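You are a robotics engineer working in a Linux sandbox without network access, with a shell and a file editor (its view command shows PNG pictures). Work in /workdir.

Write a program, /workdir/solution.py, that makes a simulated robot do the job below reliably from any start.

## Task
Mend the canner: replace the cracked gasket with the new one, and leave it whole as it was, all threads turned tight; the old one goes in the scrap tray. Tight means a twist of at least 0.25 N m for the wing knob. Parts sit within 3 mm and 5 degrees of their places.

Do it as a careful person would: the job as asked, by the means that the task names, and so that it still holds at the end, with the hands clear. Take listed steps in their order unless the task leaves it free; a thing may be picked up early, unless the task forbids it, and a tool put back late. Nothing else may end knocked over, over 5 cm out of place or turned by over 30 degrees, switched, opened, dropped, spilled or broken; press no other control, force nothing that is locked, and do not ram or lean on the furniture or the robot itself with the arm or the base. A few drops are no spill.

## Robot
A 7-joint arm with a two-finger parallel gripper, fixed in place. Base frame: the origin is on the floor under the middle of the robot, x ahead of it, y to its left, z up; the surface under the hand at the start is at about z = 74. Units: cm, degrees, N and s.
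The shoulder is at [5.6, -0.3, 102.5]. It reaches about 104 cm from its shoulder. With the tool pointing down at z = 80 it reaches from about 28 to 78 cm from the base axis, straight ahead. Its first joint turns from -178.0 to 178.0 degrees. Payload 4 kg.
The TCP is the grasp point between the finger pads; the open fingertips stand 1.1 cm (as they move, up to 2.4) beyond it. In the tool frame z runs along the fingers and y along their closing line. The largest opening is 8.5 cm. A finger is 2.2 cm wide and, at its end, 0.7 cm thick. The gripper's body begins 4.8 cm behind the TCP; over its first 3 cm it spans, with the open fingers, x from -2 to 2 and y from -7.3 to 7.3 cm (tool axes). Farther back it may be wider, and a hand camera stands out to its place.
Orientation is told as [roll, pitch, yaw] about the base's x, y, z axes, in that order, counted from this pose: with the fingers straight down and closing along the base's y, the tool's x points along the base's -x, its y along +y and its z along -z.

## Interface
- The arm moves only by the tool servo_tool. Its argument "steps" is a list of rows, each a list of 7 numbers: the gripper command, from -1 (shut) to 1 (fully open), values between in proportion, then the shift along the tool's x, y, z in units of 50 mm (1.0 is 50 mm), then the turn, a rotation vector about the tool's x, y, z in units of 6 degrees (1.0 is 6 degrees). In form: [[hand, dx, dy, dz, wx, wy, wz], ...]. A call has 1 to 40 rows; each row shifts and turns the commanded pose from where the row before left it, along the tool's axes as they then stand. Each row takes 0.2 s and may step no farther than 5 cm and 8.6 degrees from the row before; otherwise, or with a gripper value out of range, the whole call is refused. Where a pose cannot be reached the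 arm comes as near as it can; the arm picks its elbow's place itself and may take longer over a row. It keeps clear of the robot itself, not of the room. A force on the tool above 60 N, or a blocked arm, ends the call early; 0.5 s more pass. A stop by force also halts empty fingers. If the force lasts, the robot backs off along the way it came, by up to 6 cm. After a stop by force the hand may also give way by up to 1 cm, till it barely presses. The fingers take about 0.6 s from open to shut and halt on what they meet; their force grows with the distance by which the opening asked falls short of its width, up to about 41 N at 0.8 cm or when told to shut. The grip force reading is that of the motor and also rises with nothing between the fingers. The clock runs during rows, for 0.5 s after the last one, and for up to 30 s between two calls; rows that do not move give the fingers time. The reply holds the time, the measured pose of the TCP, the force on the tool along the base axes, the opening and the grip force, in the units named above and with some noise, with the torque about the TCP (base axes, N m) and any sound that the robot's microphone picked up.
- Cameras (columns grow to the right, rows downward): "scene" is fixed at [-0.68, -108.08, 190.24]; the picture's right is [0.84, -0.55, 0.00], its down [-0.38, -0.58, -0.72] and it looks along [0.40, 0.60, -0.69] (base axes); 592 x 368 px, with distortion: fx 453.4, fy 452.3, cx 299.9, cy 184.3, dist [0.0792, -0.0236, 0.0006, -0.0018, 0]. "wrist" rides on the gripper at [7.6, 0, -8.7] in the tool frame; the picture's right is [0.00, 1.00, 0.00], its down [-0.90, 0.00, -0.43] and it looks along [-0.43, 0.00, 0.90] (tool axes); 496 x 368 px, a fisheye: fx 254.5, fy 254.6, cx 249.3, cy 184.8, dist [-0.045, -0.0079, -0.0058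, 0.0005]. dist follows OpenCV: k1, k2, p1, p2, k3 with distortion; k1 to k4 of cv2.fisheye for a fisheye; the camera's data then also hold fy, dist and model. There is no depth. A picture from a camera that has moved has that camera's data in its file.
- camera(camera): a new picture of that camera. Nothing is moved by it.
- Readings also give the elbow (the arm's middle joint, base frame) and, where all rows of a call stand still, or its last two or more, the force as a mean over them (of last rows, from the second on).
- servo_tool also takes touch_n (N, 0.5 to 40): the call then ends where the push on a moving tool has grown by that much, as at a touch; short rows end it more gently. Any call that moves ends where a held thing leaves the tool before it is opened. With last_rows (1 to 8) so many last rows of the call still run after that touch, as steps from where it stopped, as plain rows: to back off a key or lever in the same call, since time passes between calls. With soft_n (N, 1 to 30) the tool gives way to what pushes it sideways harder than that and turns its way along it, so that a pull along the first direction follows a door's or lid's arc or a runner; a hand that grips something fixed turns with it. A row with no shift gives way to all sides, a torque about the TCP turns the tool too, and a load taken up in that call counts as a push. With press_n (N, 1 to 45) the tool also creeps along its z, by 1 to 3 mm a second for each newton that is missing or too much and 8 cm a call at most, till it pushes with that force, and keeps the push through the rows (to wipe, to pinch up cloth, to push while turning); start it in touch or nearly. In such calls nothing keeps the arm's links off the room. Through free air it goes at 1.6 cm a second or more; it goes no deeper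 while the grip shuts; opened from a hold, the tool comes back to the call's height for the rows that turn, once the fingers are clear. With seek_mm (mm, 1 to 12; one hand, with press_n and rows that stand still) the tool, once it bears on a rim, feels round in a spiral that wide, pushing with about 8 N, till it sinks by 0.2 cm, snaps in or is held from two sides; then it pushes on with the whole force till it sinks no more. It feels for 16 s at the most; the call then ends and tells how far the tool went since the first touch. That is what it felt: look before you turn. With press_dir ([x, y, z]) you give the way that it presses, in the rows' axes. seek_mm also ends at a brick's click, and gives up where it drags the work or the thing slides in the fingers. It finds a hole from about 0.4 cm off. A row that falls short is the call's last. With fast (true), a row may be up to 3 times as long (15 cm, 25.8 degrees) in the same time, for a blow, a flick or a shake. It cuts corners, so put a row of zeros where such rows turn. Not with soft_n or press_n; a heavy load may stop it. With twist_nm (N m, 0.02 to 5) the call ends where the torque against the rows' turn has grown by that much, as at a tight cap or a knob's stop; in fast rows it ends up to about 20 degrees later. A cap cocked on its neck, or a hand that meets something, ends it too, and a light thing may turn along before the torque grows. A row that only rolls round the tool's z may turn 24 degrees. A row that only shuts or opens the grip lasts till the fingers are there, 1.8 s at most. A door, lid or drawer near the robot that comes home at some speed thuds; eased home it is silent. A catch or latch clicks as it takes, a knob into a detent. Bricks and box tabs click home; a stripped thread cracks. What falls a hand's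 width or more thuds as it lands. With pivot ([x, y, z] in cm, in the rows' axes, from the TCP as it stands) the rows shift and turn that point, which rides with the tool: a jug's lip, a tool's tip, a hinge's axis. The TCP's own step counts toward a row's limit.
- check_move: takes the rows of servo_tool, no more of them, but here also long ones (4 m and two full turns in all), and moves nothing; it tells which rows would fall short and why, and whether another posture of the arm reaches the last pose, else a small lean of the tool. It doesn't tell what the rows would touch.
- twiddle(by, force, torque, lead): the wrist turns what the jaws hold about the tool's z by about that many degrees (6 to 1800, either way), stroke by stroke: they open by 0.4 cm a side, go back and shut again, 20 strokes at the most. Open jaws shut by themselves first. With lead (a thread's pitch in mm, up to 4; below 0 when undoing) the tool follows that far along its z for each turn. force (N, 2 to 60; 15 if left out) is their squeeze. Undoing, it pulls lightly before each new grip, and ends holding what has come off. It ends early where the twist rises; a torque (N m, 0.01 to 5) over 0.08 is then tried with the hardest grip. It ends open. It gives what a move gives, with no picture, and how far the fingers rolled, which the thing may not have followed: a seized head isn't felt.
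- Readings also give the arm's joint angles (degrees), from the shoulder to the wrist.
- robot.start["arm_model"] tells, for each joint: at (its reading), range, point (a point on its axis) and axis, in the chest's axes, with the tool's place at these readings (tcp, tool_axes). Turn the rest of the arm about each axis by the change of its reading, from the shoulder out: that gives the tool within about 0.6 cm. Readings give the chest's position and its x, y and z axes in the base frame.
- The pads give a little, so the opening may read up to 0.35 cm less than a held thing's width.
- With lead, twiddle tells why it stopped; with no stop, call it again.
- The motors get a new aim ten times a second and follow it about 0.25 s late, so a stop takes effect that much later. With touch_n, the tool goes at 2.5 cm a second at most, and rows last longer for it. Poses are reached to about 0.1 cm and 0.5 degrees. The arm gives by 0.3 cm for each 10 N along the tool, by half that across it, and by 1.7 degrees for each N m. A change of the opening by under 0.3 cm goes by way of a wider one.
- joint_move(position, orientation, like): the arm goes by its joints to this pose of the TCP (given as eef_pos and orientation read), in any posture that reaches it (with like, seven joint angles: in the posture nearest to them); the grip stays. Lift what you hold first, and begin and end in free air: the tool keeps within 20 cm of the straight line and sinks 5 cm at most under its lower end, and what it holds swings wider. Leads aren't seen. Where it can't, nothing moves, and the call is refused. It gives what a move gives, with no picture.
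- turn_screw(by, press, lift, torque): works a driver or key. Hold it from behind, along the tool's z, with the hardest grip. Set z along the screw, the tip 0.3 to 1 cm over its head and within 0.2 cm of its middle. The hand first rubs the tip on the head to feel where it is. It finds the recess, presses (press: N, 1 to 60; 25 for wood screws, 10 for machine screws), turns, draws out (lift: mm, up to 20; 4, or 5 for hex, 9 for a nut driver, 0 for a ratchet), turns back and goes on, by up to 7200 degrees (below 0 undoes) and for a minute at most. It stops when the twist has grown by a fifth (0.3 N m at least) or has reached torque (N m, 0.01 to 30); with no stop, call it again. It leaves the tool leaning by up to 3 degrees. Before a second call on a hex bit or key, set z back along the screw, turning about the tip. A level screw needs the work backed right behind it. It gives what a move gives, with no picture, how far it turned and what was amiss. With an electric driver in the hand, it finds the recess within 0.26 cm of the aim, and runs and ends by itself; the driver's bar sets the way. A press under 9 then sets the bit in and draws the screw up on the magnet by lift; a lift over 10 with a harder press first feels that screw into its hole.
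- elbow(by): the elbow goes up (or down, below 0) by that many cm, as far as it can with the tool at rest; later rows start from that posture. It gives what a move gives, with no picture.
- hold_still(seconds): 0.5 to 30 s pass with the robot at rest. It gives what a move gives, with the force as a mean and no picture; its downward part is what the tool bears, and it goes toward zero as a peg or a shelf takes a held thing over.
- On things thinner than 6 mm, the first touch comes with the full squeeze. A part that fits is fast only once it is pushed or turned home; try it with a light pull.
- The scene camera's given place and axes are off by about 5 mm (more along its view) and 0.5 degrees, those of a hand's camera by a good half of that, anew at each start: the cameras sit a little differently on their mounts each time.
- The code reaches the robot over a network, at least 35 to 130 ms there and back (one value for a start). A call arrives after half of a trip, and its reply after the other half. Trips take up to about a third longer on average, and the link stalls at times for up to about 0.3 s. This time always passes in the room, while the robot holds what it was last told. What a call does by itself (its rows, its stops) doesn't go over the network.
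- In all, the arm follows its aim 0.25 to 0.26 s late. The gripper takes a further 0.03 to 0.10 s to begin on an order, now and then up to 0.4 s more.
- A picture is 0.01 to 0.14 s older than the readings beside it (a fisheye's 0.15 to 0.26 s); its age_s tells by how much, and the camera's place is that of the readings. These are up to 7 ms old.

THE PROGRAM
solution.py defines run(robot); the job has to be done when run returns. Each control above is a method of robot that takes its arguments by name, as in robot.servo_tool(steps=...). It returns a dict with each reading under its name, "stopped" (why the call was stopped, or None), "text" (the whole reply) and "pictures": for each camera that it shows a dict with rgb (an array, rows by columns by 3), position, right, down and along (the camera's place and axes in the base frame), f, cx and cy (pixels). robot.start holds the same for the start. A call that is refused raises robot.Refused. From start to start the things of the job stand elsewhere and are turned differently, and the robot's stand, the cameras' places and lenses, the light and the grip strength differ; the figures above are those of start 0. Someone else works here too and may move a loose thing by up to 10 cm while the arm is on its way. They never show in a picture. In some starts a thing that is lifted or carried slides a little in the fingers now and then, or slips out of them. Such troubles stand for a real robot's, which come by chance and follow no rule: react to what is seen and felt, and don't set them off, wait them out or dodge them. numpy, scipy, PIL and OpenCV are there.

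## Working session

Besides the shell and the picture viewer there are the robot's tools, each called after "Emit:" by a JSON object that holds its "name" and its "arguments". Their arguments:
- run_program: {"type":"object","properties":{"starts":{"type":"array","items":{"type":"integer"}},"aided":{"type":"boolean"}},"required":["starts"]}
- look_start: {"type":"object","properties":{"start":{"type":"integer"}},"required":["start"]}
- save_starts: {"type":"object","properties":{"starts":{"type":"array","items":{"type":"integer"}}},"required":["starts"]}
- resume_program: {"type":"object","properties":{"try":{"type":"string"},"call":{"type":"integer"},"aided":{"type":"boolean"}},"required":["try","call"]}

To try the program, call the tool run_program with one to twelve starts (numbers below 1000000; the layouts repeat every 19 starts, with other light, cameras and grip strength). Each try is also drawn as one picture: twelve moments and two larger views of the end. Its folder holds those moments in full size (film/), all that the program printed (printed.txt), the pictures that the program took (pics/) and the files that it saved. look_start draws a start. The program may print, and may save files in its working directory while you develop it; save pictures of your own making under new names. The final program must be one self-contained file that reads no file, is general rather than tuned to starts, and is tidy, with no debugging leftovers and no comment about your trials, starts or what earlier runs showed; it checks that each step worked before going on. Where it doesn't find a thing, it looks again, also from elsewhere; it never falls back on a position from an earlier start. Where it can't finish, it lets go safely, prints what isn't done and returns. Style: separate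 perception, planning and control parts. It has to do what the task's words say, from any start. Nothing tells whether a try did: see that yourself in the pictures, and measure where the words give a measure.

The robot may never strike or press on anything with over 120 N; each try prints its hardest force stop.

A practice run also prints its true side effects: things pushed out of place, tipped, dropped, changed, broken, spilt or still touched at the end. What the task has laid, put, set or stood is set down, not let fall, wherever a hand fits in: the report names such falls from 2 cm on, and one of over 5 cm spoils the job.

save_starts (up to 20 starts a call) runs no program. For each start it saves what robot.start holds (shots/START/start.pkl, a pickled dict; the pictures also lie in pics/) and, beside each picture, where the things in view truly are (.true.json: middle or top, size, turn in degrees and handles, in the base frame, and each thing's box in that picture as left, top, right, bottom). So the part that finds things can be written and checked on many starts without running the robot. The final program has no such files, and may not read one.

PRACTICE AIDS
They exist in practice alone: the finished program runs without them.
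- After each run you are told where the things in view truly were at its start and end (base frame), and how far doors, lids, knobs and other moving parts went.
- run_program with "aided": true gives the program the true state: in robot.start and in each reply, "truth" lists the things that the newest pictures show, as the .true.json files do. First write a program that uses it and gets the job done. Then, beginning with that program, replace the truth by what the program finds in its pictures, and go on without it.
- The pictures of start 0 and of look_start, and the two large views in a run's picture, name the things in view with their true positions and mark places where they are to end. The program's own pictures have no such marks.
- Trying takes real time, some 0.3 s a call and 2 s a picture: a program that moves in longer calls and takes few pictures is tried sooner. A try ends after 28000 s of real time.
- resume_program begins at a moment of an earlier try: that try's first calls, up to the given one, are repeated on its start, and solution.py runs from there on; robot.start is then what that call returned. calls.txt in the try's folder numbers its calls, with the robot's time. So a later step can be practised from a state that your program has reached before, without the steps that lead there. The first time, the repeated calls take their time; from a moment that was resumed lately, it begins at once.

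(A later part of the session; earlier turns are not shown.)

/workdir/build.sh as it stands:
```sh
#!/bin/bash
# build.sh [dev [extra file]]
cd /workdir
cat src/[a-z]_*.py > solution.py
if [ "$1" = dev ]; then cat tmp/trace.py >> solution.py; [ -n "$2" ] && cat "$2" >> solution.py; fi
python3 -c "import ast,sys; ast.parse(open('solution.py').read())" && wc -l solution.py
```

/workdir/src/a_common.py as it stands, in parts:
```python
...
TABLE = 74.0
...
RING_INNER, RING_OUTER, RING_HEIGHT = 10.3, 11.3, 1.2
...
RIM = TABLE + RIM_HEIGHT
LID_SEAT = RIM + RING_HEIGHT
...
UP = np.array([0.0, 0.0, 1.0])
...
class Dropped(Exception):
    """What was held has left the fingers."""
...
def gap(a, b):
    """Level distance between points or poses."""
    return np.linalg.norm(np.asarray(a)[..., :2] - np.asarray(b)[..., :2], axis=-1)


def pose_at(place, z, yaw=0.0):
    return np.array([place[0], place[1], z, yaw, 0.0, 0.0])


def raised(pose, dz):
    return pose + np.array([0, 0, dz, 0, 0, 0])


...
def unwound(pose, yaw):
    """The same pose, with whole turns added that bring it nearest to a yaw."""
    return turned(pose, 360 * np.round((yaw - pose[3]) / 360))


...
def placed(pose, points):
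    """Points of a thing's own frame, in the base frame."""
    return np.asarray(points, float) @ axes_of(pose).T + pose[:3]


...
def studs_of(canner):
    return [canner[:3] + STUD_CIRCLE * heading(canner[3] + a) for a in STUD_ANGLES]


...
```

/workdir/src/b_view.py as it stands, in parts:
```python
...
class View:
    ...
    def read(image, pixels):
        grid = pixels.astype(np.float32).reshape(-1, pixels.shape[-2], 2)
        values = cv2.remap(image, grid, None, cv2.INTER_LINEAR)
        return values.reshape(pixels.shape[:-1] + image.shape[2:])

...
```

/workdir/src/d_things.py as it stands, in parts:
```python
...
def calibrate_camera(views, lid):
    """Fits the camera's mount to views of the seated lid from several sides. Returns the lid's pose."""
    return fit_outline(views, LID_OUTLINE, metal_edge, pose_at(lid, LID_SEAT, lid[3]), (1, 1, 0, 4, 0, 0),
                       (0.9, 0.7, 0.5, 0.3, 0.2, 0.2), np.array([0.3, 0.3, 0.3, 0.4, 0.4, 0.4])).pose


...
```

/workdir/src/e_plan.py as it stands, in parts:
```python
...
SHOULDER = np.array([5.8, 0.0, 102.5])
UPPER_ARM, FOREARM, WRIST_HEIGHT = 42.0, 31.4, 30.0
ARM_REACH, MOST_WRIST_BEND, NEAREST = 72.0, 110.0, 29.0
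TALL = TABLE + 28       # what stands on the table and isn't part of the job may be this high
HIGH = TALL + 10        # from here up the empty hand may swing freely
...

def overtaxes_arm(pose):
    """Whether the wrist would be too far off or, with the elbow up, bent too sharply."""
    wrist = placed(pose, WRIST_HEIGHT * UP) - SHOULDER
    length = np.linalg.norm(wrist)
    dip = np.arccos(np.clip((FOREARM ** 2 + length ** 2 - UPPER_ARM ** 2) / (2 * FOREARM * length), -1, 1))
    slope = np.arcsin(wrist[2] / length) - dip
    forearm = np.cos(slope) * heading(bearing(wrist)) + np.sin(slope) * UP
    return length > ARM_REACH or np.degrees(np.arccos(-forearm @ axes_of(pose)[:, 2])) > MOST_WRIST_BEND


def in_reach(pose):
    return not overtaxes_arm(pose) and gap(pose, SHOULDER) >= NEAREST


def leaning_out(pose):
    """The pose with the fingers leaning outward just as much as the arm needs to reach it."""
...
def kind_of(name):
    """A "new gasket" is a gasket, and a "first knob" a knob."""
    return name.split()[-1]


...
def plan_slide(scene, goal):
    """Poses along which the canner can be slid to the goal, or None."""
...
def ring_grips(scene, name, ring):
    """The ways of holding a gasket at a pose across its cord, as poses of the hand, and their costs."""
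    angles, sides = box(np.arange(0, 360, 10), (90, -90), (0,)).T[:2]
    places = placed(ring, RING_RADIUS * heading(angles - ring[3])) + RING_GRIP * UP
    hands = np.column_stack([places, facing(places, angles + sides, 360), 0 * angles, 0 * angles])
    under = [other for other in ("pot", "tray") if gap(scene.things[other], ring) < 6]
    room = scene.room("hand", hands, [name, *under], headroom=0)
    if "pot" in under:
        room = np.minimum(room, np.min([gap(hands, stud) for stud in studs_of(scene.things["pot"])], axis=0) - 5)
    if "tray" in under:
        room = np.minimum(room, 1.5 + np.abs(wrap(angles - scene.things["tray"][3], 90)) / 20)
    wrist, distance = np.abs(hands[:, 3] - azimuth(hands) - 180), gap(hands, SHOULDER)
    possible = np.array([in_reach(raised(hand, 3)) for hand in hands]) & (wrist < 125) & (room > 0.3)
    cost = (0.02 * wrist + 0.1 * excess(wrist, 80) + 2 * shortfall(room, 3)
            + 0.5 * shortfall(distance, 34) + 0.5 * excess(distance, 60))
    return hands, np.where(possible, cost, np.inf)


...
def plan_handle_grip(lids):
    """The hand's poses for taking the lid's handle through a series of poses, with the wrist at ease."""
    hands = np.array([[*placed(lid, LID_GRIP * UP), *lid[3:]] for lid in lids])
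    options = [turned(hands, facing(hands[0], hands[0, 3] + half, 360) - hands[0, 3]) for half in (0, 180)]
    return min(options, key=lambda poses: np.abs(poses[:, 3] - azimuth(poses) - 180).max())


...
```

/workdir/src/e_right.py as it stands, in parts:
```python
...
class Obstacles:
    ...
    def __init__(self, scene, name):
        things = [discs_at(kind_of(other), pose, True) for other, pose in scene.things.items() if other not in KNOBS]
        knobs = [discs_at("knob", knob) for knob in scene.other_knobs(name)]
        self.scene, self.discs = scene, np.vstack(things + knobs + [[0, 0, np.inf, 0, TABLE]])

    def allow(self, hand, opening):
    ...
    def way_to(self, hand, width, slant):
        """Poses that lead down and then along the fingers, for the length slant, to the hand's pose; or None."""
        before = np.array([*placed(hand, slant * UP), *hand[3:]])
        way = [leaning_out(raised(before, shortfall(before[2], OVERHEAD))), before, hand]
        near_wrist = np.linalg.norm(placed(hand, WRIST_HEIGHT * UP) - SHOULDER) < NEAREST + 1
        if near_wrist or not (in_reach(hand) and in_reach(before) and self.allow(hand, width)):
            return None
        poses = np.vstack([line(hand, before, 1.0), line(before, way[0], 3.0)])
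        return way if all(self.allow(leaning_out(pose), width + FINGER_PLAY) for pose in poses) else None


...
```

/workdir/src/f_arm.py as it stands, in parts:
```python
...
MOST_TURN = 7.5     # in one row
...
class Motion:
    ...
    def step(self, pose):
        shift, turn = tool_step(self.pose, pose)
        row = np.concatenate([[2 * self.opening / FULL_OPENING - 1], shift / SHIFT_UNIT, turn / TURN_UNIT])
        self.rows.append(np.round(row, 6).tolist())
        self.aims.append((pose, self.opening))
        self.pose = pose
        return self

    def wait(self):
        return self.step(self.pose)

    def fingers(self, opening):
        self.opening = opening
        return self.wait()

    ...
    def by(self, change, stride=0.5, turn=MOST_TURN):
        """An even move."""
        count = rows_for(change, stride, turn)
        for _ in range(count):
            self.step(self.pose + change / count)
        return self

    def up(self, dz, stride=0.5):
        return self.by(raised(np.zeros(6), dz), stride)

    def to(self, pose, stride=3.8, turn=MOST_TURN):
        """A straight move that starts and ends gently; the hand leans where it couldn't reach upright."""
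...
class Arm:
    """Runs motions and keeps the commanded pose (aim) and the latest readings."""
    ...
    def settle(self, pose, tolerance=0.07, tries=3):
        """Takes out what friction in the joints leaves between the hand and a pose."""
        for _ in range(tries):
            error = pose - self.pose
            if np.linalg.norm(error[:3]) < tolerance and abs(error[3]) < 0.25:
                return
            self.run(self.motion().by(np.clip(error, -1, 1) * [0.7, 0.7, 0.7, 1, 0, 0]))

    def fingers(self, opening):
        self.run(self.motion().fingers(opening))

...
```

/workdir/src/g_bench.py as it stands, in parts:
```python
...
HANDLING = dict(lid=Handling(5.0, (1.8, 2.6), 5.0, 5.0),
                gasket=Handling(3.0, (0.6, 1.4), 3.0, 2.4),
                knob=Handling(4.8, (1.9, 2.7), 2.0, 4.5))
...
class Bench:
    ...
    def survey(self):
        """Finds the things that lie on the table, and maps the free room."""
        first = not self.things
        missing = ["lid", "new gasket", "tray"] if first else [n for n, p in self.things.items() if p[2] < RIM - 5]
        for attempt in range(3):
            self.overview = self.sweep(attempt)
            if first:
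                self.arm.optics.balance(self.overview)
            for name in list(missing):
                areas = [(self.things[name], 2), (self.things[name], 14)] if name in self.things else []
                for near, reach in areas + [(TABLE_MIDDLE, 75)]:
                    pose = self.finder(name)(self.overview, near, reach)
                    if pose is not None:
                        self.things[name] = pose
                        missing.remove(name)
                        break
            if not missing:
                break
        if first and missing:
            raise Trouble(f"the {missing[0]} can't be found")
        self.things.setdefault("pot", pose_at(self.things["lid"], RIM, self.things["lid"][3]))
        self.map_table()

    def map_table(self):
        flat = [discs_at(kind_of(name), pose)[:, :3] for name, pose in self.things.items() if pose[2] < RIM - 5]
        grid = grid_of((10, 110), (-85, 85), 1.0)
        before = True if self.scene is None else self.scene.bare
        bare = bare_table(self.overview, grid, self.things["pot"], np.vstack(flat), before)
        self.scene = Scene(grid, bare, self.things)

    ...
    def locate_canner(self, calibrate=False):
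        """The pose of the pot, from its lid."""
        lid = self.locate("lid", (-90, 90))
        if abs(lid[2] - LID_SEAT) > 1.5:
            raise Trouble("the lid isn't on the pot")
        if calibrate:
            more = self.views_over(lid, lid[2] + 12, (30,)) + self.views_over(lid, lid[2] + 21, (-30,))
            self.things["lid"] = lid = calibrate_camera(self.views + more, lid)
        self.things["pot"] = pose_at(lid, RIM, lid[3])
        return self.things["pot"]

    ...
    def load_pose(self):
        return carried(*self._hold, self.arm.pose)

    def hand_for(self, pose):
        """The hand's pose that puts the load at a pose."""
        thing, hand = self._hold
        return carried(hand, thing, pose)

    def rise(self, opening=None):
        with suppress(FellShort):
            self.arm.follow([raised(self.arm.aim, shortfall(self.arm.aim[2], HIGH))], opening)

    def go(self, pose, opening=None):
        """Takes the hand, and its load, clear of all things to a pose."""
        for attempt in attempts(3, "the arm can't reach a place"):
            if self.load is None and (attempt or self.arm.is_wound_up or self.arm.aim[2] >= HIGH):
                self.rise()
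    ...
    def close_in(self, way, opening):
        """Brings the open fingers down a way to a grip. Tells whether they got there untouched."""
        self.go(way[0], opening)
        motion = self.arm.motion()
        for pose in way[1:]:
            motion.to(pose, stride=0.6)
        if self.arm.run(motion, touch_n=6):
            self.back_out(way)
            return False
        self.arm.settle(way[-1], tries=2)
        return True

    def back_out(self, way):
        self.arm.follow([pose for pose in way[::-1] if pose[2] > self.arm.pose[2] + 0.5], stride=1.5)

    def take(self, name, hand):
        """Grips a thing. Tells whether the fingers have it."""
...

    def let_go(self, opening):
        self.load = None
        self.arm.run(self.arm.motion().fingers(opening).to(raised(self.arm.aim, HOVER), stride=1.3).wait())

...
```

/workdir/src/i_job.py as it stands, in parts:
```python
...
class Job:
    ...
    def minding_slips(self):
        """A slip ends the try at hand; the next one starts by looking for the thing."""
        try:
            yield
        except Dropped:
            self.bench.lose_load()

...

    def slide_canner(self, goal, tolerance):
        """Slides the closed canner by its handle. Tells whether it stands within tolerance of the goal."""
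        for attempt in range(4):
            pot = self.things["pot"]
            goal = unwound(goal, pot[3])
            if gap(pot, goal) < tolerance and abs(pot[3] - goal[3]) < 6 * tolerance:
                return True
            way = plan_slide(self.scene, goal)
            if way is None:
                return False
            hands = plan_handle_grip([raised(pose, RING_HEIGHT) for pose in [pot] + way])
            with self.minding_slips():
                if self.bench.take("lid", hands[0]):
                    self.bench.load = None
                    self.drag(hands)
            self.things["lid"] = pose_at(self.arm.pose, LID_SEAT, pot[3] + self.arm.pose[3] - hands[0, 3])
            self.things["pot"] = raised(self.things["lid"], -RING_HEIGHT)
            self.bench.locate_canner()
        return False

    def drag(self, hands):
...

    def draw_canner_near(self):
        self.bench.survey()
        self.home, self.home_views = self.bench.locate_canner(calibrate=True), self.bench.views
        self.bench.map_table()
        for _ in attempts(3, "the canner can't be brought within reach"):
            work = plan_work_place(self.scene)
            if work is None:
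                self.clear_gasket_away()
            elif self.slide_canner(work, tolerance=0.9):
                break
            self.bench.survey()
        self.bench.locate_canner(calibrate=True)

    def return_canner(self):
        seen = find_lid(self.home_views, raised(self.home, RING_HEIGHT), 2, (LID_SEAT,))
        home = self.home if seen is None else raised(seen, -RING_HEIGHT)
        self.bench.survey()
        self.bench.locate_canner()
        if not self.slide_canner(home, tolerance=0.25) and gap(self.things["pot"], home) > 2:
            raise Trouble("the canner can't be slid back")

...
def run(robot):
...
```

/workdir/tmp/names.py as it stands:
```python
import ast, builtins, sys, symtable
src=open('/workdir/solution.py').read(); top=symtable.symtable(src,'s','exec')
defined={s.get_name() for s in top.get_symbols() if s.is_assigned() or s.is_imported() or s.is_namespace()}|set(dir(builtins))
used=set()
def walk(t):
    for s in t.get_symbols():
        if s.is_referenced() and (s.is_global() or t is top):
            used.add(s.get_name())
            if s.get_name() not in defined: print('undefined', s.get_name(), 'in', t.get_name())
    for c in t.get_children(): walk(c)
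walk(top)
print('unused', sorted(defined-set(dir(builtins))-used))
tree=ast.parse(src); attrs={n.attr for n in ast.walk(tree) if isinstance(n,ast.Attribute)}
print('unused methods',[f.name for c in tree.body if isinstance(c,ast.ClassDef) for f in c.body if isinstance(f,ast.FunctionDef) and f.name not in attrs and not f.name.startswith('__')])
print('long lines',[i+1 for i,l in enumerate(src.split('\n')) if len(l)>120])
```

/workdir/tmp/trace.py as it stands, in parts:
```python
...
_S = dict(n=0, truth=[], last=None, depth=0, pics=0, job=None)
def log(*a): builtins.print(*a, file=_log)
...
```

```bash
cd /workdir && grep -B22 -A12 "< close_in False" runs/023_start59/log.txt | grep -v "= search" | cut -c1-230; echo; grep -B34 -A30 "< start_thread False" runs/023_start70/log.txt | grep -v "= search" | cut -c1-230
```

```text
    #297 v50  
       TRUE pot(50.1,28.7,74.0,-95) gask(40.8,4.2,74.0,-174) lid(67.9,4.1,74.0,-95) knob(33.9,47.2,74.0,-67) knob(29.8,37.3,74.0,-67) knob(51.9,-11.0,74.0,157) old(39.7,-43.3,74.4,-164)
    = fit_outline [v49 v50] Outline [50.21,29.11,87.5,-94.79,0.,0.] [1 1 0 4 0 0] -> Fit([50.19,28.71,87.5,-94.76,0.,0.] sup=0.87) 
  < locate [50.19,28.71,87.5,-94.76,0.,0.]
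  > locate new gasket
    #298 se34 t=753.5 p=[40.85,4.43,100.75] o=[0.4,0.1,-172.9] F=[0.1,0.7,-0.7] mF=[0.18,-0.33,-0.34] T=[0.01,0.02,-0.01] w=8.53 g=0.1 j=[-32,14,-48,104,11,68,-12] 
    #299 v51  
       TRUE pot(50.1,28.7,74.0,-95) gask(40.8,4.2,74.0,-174) lid(67.9,4.1,74.0,-95) knob(33.9,47.2,74.0,-67) knob(29.8,37.3,74.0,-67) knob(51.9,-11.0,74.0,157) old(39.7,-43.3,74.4,-164)
    = fit_outline [v51] Outline [40.82,4.27,74.,0.,0.,0.] [1 1 0 0 0 0] -> Fit([40.84,4.2,74.,0.,0.,0.] sup=1.00) 
  < locate [40.84,4.2,74.,0.,0.,0.]
  > move_gasket new gasket [50.19,28.71,87.5,-94.76,0.,0.]
    = plan_gasket_move new gasket [50.19,28.71,87.5,-94.76,0.,0.] -> [[40.84,-6.6,76.7,180.,0.,0.] [50.19,28.71,87.5,20.,0.,0.]] 
    > take new gasket [40.84,-6.6,76.7,180.,0.,0.]
      > close_in [[40.84,-6.6,81.2,180.,0.,0.] [40.84,-6.6,76.7,180.,0.,0.]] 3.00
        #300 se15 t=757.3 p=[40.64,-6.35,81.02] o=[0.3,0.1,-179.6] F=[-0.2,-0.6,0.0] mF=[0.02,-0.17,-0.31] T=[-0.03,0.01,-0.01] w=2.97 g=0.0 j=[-33,32,-31,122,31,33,-20] 
        #301 se9 touch_n=6 t=759.7 p=[40.73,-6.62,77.55] o=[0.2,0.1,-179.6] F=[0.5,-0.2,0.3] T=[0.02,0.0,0.03] w=2.97 g=0.1 j=[-29,37,-25,123,35,27,-23] STOP<stopped in row 9: the force on the tool changed by as much as was asked;
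           TRUE pot(50.1,28.7,74.0,-95) gask(33.8,3.7,74.0,-172) lid(67.9,4.1,74.0,-95) knob(33.9,47.2,74.0,-67) knob(29.8,37.3,74.0,-67) knob(51.9,-11.0,74.0,157) old(39.7,-43.3,74.4,-164) tray(39.6,-43.3,74.0,-88)
        #302 se7 t=761.7 p=[40.78,-6.6,81.17] o=[0.0,-0.1,179.9] F=[-0.3,-1.5,0.5] mF=[0.05,0.17,0.38] T=[0.01,0.0,0.02] w=2.97 g=0.1 j=[-33,32,-30,121,29,34,-18] 
      < close_in False
    < take False
  > locate pot [-90 90]
    #303 se21 t=766.5 p=[50.3,28.73,102.78] o=[0.1,-0.2,122.6] F=[-0.5,-0.6,-0.5] mF=[0.24,0.28,0.34] T=[-0.01,0.02,-0.01] w=8.49 g=0.0 j=[23,32,-18,67,9,82,-97] 
    #304 v52  
       TRUE pot(50.1,28.7,74.0,-95) gask(33.8,3.7,74.0,-172) lid(67.9,4.1,74.0,-95) knob(33.9,47.2,74.0,-67) knob(29.8,37.3,74.0,-67) knob(51.9,-11.0,74.0,157) old(39.7,-43.3,74.4,-164)
    #305 se12 t=770.6 p=[50.4,28.7,102.73] o=[0.1,0.0,-57.4] F=[0.0,0.7,0.7] mF=[-0.18,0.13,0.49] T=[0.01,0.0,-0.01] w=8.49 g=0.0 j=[4,45,-67,66,41,92,62] 
    #306 v53  
       TRUE pot(50.1,28.7,74.0,-95) gask(33.8,3.7,74.0,-172) lid(67.9,4.1,74.0,-95) knob(33.9,47.2,74.0,-67) knob(29.8,37.3,74.0,-67) knob(51.9,-11.0,74.0,157) old(39.7,-43.3,74.4,-164)
    = fit_outline [v52 v53] Outline [50.19,29.11,87.5,-94.76,0.,0.] [1 1 0 4 0 0] -> Fit([50.21,28.72,87.5,-94.69,0.,0.] sup=0.85) 
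  < locate [50.21,28.72,87.5,-94.69,0.,0.]

      > close_in [[31.99,19.15,81.15,203.,0.,0.] [31.99,19.15,76.65,203.,0.,0.]] 4.80
        #455 se13 t=1206.8 p=[32.04,19.04,81.1] o=[0.0,0.0,-156.9] F=[0.4,-0.2,0.0] mF=[0.08,-0.19,-0.22] T=[0.0,-0.01,-0.01] w=4.85 g=0.0 j=[63,29,36,129,-33,31,22] 
        #456 se9 touch_n=6 t=1209.4 p=[32.0,19.08,76.69] o=[0.0,-0.1,-156.9] F=[-0.1,-0.1,-0.5] T=[0.01,0.01,0.0] w=4.85 g=0.0 j=[55,35,26,130,-41,23,28] 
        #457 se1 t=1210.2 p=[32.01,19.09,76.71] o=[0.0,0.0,-156.9] F=[0.6,0.0,-0.1] T=[0.01,0.0,-0.03] w=4.85 g=0.0 j=[55,35,26,130,-41,23,28] 
        #458 se1 t=1211.0 p=[32.08,19.19,76.59] o=[0.0,0.0,-156.9] F=[0.4,0.3,0.1] T=[-0.04,0.01,0.0] w=4.85 g=0.1 j=[55,35,26,130,-41,23,28] 
      < close_in True
      #459 se1 t=1212.2 p=[32.07,19.18,76.58] o=[0.0,0.0,-156.9] F=[0.3,0.9,-0.2] mF=[0.14,-0.03,0.05] T=[-0.02,0.0,0.01] w=2.38 g=31.8 j=[55,35,26,130,-41,22,28] 
    < take True
  < take_knob True
  > lift 2.00
    #460 se5 t=1213.8 p=[31.98,19.17,78.57] o=[0.0,0.0,-156.9] F=[0.0,0.2,-0.6] T=[-0.02,0.0,-0.06] w=2.38 g=31.6 j=[58,32,30,130,-37,26,25] 
  > start_thread feel=False
    > bring [46.87,-0.12,91.1,99.73,0.,0.]
      #461 se33 t=1221.1 p=[46.94,-0.07,94.62] o=[-0.1,0.1,-79.9] F=[0.0,0.2,-0.2] mF=[0.0,0.03,0.05] T=[-0.02,0.03,0.02] w=2.38 g=31.7 j=[34,24,47,103,-20,62,121] 
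      > look_at_load
        #462 v73  
           TRUE pot(54.3,10.9,74.0,-94) gask(54.2,10.9,87.5,-33) lid(54.3,10.9,88.7,-94) knob(67.6,9.9,89.6,-81) knob(48.5,23.0,89.6,-84) knob(47.0,-0.2,92.0,100,T1) old(44.6,-61.7,74.4,-55)
        = fit_knob [v73] -> [[46.96,-0.24,92.04,105.1,0.09,0.11] 0.55] 
      < look_at_load 0.09
      #463 se5 touch_n=4.0 t=1222.9 p=[46.97,0.08,93.76] o=[-0.2,0.1,-79.9] F=[-0.6,0.1,-0.2] T=[-0.03,-0.01,0.02] w=2.38 g=31.9 j=[33,25,47,104,-21,60,121] 
      #464 se1 t=1223.8 p=[46.88,0.05,93.68] o=[-0.1,0.1,-80.4] F=[0.7,-0.7,-0.6] T=[-0.03,0.05,0.0] w=2.38 g=31.9 j=[33,25,47,104,-21,60,121] 
    > set_down 90.60
      #465 se9 touch_n=2.0 t=1225.2 p=[46.94,0.03,93.16] o=[-0.2,0.1,-80.4] F=[-0.3,0.3,-0.3] T=[0.02,0.02,-0.01] w=2.38 g=31.9 j=[33,25,46,104,-21,60,121] STOP<stopped in row 4: the force on the tool changed by as much as was ask
         TRUE pot(54.3,10.9,74.0,-94) gask(54.2,10.9,87.5,-33) lid(54.3,10.9,88.7,-94) knob(67.6,9.9,89.6,-81) knob(48.5,23.0,89.6,-84) knob(47.0,-0.1,90.6,99,T1) old(44.6,-61.7,74.4,-55)
    < set_down -0.02
    #466 se25 press_n=4 t=1231.1 p=[46.95,-0.18,93.17] o=[-0.4,-0.1,79.9] F=[-1.0,0.3,5.6] T=[0.0,0.07,-0.01] w=2.38 g=31.6 j=[50,47,89,106,-49,79,-49] 
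    > _is_on_thread
      #467 se3 t=1232.3 p=[46.95,-0.17,93.18] o=[-0.4,-0.1,79.9] F=[0.4,0.0,0.3] mF=[0.16,-0.33,0.25] T=[0.04,0.0,0.01] w=2.38 g=32.1 j=[50,47,89,106,-49,79,-49] 
      #468 se3 t=1233.6 p=[46.9,-0.24,93.29] o=[-0.4,-0.1,79.9] F=[-0.8,-0.9,0.1] mF=[-0.14,-0.17,-0.26] T=[0.03,-0.02,0.04] w=2.38 g=32.0 j=[50,47,89,105,-48,79,-49] 
      #469 se3 t=1234.9 p=[47.0,-0.27,93.49] o=[-0.4,-0.1,79.9] F=[0.5,-1.1,-0.1] mF=[0.12,-0.15,-0.22] T=[0.0,-0.01,-0.01] w=2.38 g=31.3 j=[50,47,89,105,-48,79,-50] 
      #470 se3 t=1236.1 p=[47.0,-0.27,93.48] o=[-0.4,-0.1,79.9] F=[-0.6,0.9,-1.2] mF=[0.16,-0.04,-0.21] T=[-0.01,0.01,0.01] w=2.38 g=32.1 j=[50,47,89,105,-48,79,-50] 
      #471 se3 t=1237.3 p=[46.99,-0.2,93.74] o=[-0.4,-0.1,79.9] F=[0.2,-0.5,-0.1] mF=[0.19,0.22,0.23] T=[0.0,0.04,0.01] w=2.38 g=31.6 j=[50,47,90,105,-48,79,-50] 
      #472 se3 t=1238.5 p=[46.96,-0.19,93.88] o=[-0.4,-0.1,79.9] F=[-0.3,-0.3,0.3] mF=[0.23,0.25,0.02] T=[-0.02,0.01,0.02] w=2.38 g=31.8 j=[50,46,90,105,-48,79,-50] 
    < _is_on_thread False
  < start_thread False
  > lift 2.00
    #473 se5 t=1240.2 p=[46.87,-0.27,95.91] o=[-0.4,-0.1,79.9] F=[-0.7,0.5,0.3] T=[-0.01,0.0,-0.01] w=2.38 g=31.9 j=[51,45,91,103,-46,81,-51] 
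  > start_thread feel=True
    > bring [46.87,-0.12,91.1,139.73,0.,0.]
      #474 el0 by=20 t=1243.3 p=[46.88,-0.28,95.92] o=[-0.4,-0.1,79.9] F=[0.3,0.2,0.1] T=[0.04,0.01,-0.02] w=2.38 g=31.8 SHORT<row 1> j=[16,19,22,102,-8,60,-91] 
      #475 se40 t=1252.0 p=[46.63,-0.01,97.86] o=[0.1,-0.1,-40.2] F=[-0.6,0.0,-0.2] T=[-0.01,-0.03,0.01] w=2.38 g=32.0 j=[-19,19,-25,98,9,64,131] 
      #476 se7 t=1254.0 p=[46.69,0.03,94.45] o=[0.0,-0.1,-40.3] F=[-0.9,0.6,-0.2] mF=[0.03,-0.04,-0.31] T=[0.0,0.0,0.01] w=2.38 g=31.5 j=[-18,22,-24,102,10,58,130] 
      > look_at_load
        #477 v74  
           TRUE pot(54.3,10.9,74.0,-94) gask(54.2,10.9,87.5,-33) lid(54.3,10.9,88.7,-94) knob(67.6,9.9,89.6,-81) knob(48.5,23.0,89.6,-84) knob(46.8,0.0,91.9,139,T1) old(44.6,-61.7,74.4,-55)
        = fit_knob [v74] -> [[46.84,-0.1,91.87,147.7,-0.06,-0.08] 0.47] 
      < look_at_load 0.02
      #478 se5 touch_n=4.0 t=1255.9 p=[46.62,-0.01,93.43] o=[0.0,-0.1,-40.3] F=[0.3,1.0,-0.3] T=[0.01,0.0,0.01] w=2.38 g=32.1 j=[-18,22,-24,103,11,57,129] 
      #479 se1 t=1256.7 p=[46.82,0.07,93.57] o=[0.1,-0.1,-40.3] F=[-0.8,-0.1,-0.8] T=[0.03,0.03,-0.06] w=2.38 g=32.3 j=[-18,22,-24,103,11,57,129] 
      #480 se1 t=1257.5 p=[46.72,-0.01,93.81] o=[0.1,-0.1,-39.8] F=[-0.1,-0.7,-0.2] T=[0.01,0.02,0.0] w=2.38 g=31.9 j=[-18,22,-24,103,11,57,130] 
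      #481 se1 t=1258.3 p=[46.67,0.04,93.65] o=[0.1,-0.1,-40.2] F=[-0.2,0.0,-0.6] T=[0.03,0.01,-0.01] w=2.38 g=31.7 j=[-18,22,-24,103,11,57,129] 
    > set_down 90.60
      #482 se9 touch_n=2.0 t=1259.8 p=[46.57,-0.06,93.1] o=[0.0,-0.1,-40.3] F=[-1.2,-2.1,0.4] T=[0.01,0.0,-0.01] w=2.38 g=32.1 j=[-18,22,-24,104,11,56,129] STOP<stopped in row 4: the force on the tool changed by as much as was ask
         TRUE pot(54.3,10.9,74.0,-94) gask(54.2,10.9,87.5,-33) lid(54.3,10.9,88.7,-94) knob(67.6,9.9,89.6,-81) knob(48.5,23.0,89.6,-84) knob(46.7,-0.2,90.5,139) old(44.6,-61.7,74.4,-55)
    < set_down -0.08
    #483 se2 press_n=8 seek_mm=6 t=1277.0 p=[46.51,-0.72,92.9] o=[0.3,-0.3,-39.8] F=[1.0,0.5,6.2] mF=[-0.5,0.05,7.51] T=[0.0,-0.02,-0.04] w=2.38 g=32.2 the tool went since the first touch=[-0.06, -0.65, -0.19] j=[-19,22,-24,104,11
    #484 se35 press_n=4 t=1284.9 p=[46.54,-0.89,92.77] o=[0.2,-0.4,40.3] F=[4.8,2.6,3.1] T=[0.05,-0.17,0.04] w=2.38 g=32.1 j=[27,23,39,106,-18,57,-120] 
    > _is_on_thread
      #485 se3 t=1286.2 p=[46.54,-0.89,92.77] o=[0.2,-0.1,40.4] F=[2.6,2.2,2.2] mF=[2.88,1.48,1.69] T=[0.04,-0.09,-0.01] w=2.38 g=31.9 j=[27,23,39,106,-18,57,-120] 
      #486 se3 t=1287.4 p=[46.54,-0.88,92.78] o=[0.2,-0.1,40.4] F=[4.3,2.6,-2.4] mF=[3.95,2.02,-2.39] T=[0.02,-0.19,0.03] w=2.38 g=32.0 j=[27,23,39,106,-18,57,-120] 
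    < _is_on_thread True
  < start_thread True
  > run_down
    #487 se11 t=1292.1 p=[46.34,-0.82,92.83] o=[-0.3,-0.4,-139.8] F=[0.4,0.2,-0.4] T=[-0.04,0.02,-0.01] w=6.36 g=0.0 j=[-48,54,-90,103,55,82,-12] 
    #488 se7 twist_nm=0.15 t=1294.9 p=[46.56,-0.56,92.81] o=[0.0,-0.2,89.5] F=[4.8,4.0,0.1] T=[0.06,-0.16,0.06] w=2.43 g=31.8 j=[6,21,9,105,-4,55,-85] 
```

```bash
cd /workdir && cp -r src src_023 && python3 - <<'E'
def sub(path, old, new):
    s = open(path).read(); assert s.count(old) == 1, (path, old, s.count(old)); open(path, 'w').write(s.replace(old, new))
sub('src/e_plan.py', '''ARM_REACH, MOST_WRIST_BEND, NEAREST = 72.0, 110.0, 29.0
''', '''ARM_FOLDED, ARM_REACH, MOST_WRIST_BEND = 26.0, 72.0, 110.0
NEAREST = 29.0          # to the shoulder, for work at ease
''')
sub('src/e_plan.py', '''def overtaxes_arm(pose):
    """Whether the wrist would be too far off or, with the elbow up, bent too sharply."""
    wrist = placed(pose, WRIST_HEIGHT * UP) - SHOULDER
''', '''def shoulder_to_wrist(pose):
    return placed(pose, WRIST_HEIGHT * UP) - SHOULDER


def overtaxes_arm(pose):
    """Whether the wrist would be too far off or, with the elbow up, bent too sharply."""
    wrist = shoulder_to_wrist(pose)
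''')
sub('src/e_plan.py', '''    return not overtaxes_arm(pose) and gap(pose, SHOULDER) >= NEAREST
''', '''    return not overtaxes_arm(pose) and np.linalg.norm(shoulder_to_wrist(pose)) >= ARM_FOLDED
''')
sub('src/e_plan.py', '''    possible = np.array([in_reach(raised(hand, 3)) for hand in hands]) & (wrist < 125) & (room > 0.3)
''', '''    possible = np.array([in_reach(raised(hand, 3)) for hand in hands]) & (wrist < 125) & (room > 0.3)
    possible &= distance >= NEAREST
''')
sub('src/e_right.py', '''        near_wrist = np.linalg.norm(placed(hand, WRIST_HEIGHT * UP) - SHOULDER) < NEAREST + 1
        if near_wrist or not (in_reach(hand) and in_reach(before) and self.allow(hand, width)):
''', '''        if not (in_reach(hand) and in_reach(before) and self.allow(hand, width)):
''')
sub('src/e_right.py', '''        self.scene, self.discs = scene, np.vstack(things + knobs + [[0, 0, np.inf, 0, TABLE]])
''', '''        table, robot = [0, 0, np.inf, 0, TABLE], [*SHOULDER[:2], 10, 0, SHOULDER[2] + 10]
        self.scene, self.discs = scene, np.vstack(things + knobs + [table, robot])
''')
sub('src/g_bench.py', '''        if self.arm.run(motion, touch_n=6):
            self.back_out(way)
            return False
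        self.arm.settle(way[-1], tries=2)
        return True
''', '''        with suppress(FellShort):
            if not self.arm.run(motion, touch_n=6):
                self.arm.settle(way[-1], tries=2)
                return True
        self.back_out(way)
        return False
''')
s = open('src/i_job.py').read()
i, j = s.index('    def slide_canner'), s.index('    def draw_canner_near')
s = s[:i] + '''    def slide_canner(self, goal, tolerance):
        """Slides the closed canner by its handle. Tells whether each stud stands within tolerance of its goal."""
        for slides_left in range(4, -1, -1):
            pot = self.things["pot"]
            if gap(studs_of(pot), studs_of(goal)).max() < tolerance:
                return True
            way = plan_slide(self.scene, unwound(goal, pot[3]))
            if way is None or not slides_left:
                return False
            lids = [raised(pose, RING_HEIGHT) for pose in [pot] + way]
            with self.minding_slips():
                if self.bench.take("lid", plan_handle_grip(lids)[0]):
                    self.bench.drag(lids[1:])
            self.things["pot"] = pose_at(self.things["lid"], RIM, self.things["lid"][3])
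            self.bench.locate_canner()

''' + s[j:]
s = s.replace('self.slide_canner(work, tolerance=0.9)', 'self.slide_canner(work, tolerance=1.2)').replace('self.slide_canner(home, tolerance=0.25)', 'self.slide_canner(home, tolerance=0.18)')
open('src/i_job.py', 'w').write(s)
sub('src/g_bench.py', '''    def let_go(self, opening):
''', '''    def drag(self, poses):
        """Slides the load over the table through a series of poses, easing its weight, and lets it go."""
        hands = [raised(self.hand_for(pose), 0.4) for pose in poses]
        motion = self.arm.motion()
        for hand in hands:
            motion.to(hand, stride=1.0, turn=2.0)
        self.arm.run(self.arm.motion().up(0.4).wait())
        if not self.arm.run(motion, touch_n=25):
            self.arm.settle(pose_at(hands[-1], self.arm.pose[2], hands[-1][3]), tolerance=0.06, tries=8)
        self.things[self.load] = pose_at(self.load_pose, poses[-1][2], self.load_pose[3])
        self.arm.run(self.arm.motion().by(self.arm.pose - self.arm.aim).wait())
        self.let_go(HANDLING[kind_of(self.load)].release)

    def let_go(self, opening):
''')
sub('src/g_bench.py', '''        motion = self.arm.motion()
        for hand in hands:
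            motion.to(hand, stride=1.0, turn=2.0)
        self.arm.run(self.arm.motion().up(0.4).wait())
''', '''        self.arm.run(self.arm.motion().up(0.4).wait())
        motion = self.arm.motion()
        for hand in hands:
            motion.to(hand, stride=1.0, turn=2.0)
''')
E
grep -n "in_reach" src/*.py
```

```text
src/e_plan.py:64:def in_reach(pose):
src/e_plan.py:265:    possible = np.array([in_reach(raised(hand, 3)) for hand in hands]) & (wrist < 125) & (room > 0.3)
src/e_right.py:50:        if not (in_reach(hand) and in_reach(before) and self.allow(hand, width)):
```

```bash
cd /workdir && python3 - <<'E'
def sub(path, old, new):
    s = open(path).read(); assert s.count(old) == 1, (path, old, s.count(old)); open(path, 'w').write(s.replace(old, new))
sub('src/i_job.py', '''            self.things["pot"] = pose_at(self.things["lid"], RIM, self.things["lid"][3])
            self.bench.locate_canner()
''', '''            self.bench.note_canner(self.things["lid"])
            self.bench.locate_canner()
''')
sub('src/g_bench.py', '''        self.things.setdefault("pot", pose_at(self.things["lid"], RIM, self.things["lid"][3]))
        self.map_table()
''', '''        if first:
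            self.note_canner(self.things["lid"])
        self.map_table()

    def note_canner(self, lid):
        self.things.update(lid=pose_at(lid, LID_SEAT, lid[3]), pot=pose_at(lid, RIM, lid[3]))
''')
sub('src/g_bench.py', '''            self.things["lid"] = lid = calibrate_camera(self.views + more, lid)
        self.things["pot"] = pose_at(lid, RIM, lid[3])
''', '''            lid = calibrate_camera(self.views + more, lid)
        self.note_canner(lid)
''')
E
cat > tmp/x_slip.py <<'E'


# lets go of gaskets and the lid at a chance moment of the carry
_follow = Arm.follow
def _slipping(self, poses, opening=None, stride=3.8, turn=MOST_TURN):
    job = _S['job']; name = job.bench.load; step = job.steps[0][0] if job.steps else ''
    rng = _S.setdefault('rng', np.random.default_rng(int(abs(job.home[0] * 1000)) + SEED)) if job.home is not None else None
    count = _S.setdefault('drops', {})
    if name in ('lid', 'old gasket', 'new gasket') and stride == 2.8 and count.get(step, 0) < MOST.get(step, 0) and gap(poses[-1], self.aim) > 8:
        count[step] = count.get(step, 0) + 1
        if rng.uniform() < CHANCE.get(step, 1):
            motion = self.motion()
            for pose in poses:
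                if not np.allclose(leaning_out(pose), motion.pose, atol=0.02): motion.to(pose, stride, turn).wait()
            n = int(rng.integers(2, len(motion.rows) - 2))
            part = self.motion()
            for aim, _ in motion.aims[:n]: part.step(aim)
            self.run(part.wait()); log('DROPPED', name, job.bench.load_pose)
            self.run(self.motion().fingers(4.5).wait().wait().wait())
            raise Dropped()
    return _follow(self, poses, opening, stride, turn)
Arm.follow = _slipping
SEED = 1
MOST = {'set the lid aside': 1, 'put the old gasket in the scrap tray': 2, 'lay the new gasket on the pot': 2, 'put the lid back on': 2}
CHANCE = {'set the lid aside': 0.25}
_init = Job.__init__
def _new_init(self, robot):
    _init(self, robot); self.steps = self.steps[:6]
Job.__init__ = _new_init
E
./build.sh dev tmp/x_slip.py; python3 tmp/names.py
```

```text
2182 solution.py
unused ['_', 'filled', 'os']
unused methods []
long lines [2063, 2072, 2085, 2103, 2104, 2111, 2117, 2121, 2123, 2141, 2142, 2160, 2162, 2177]
```

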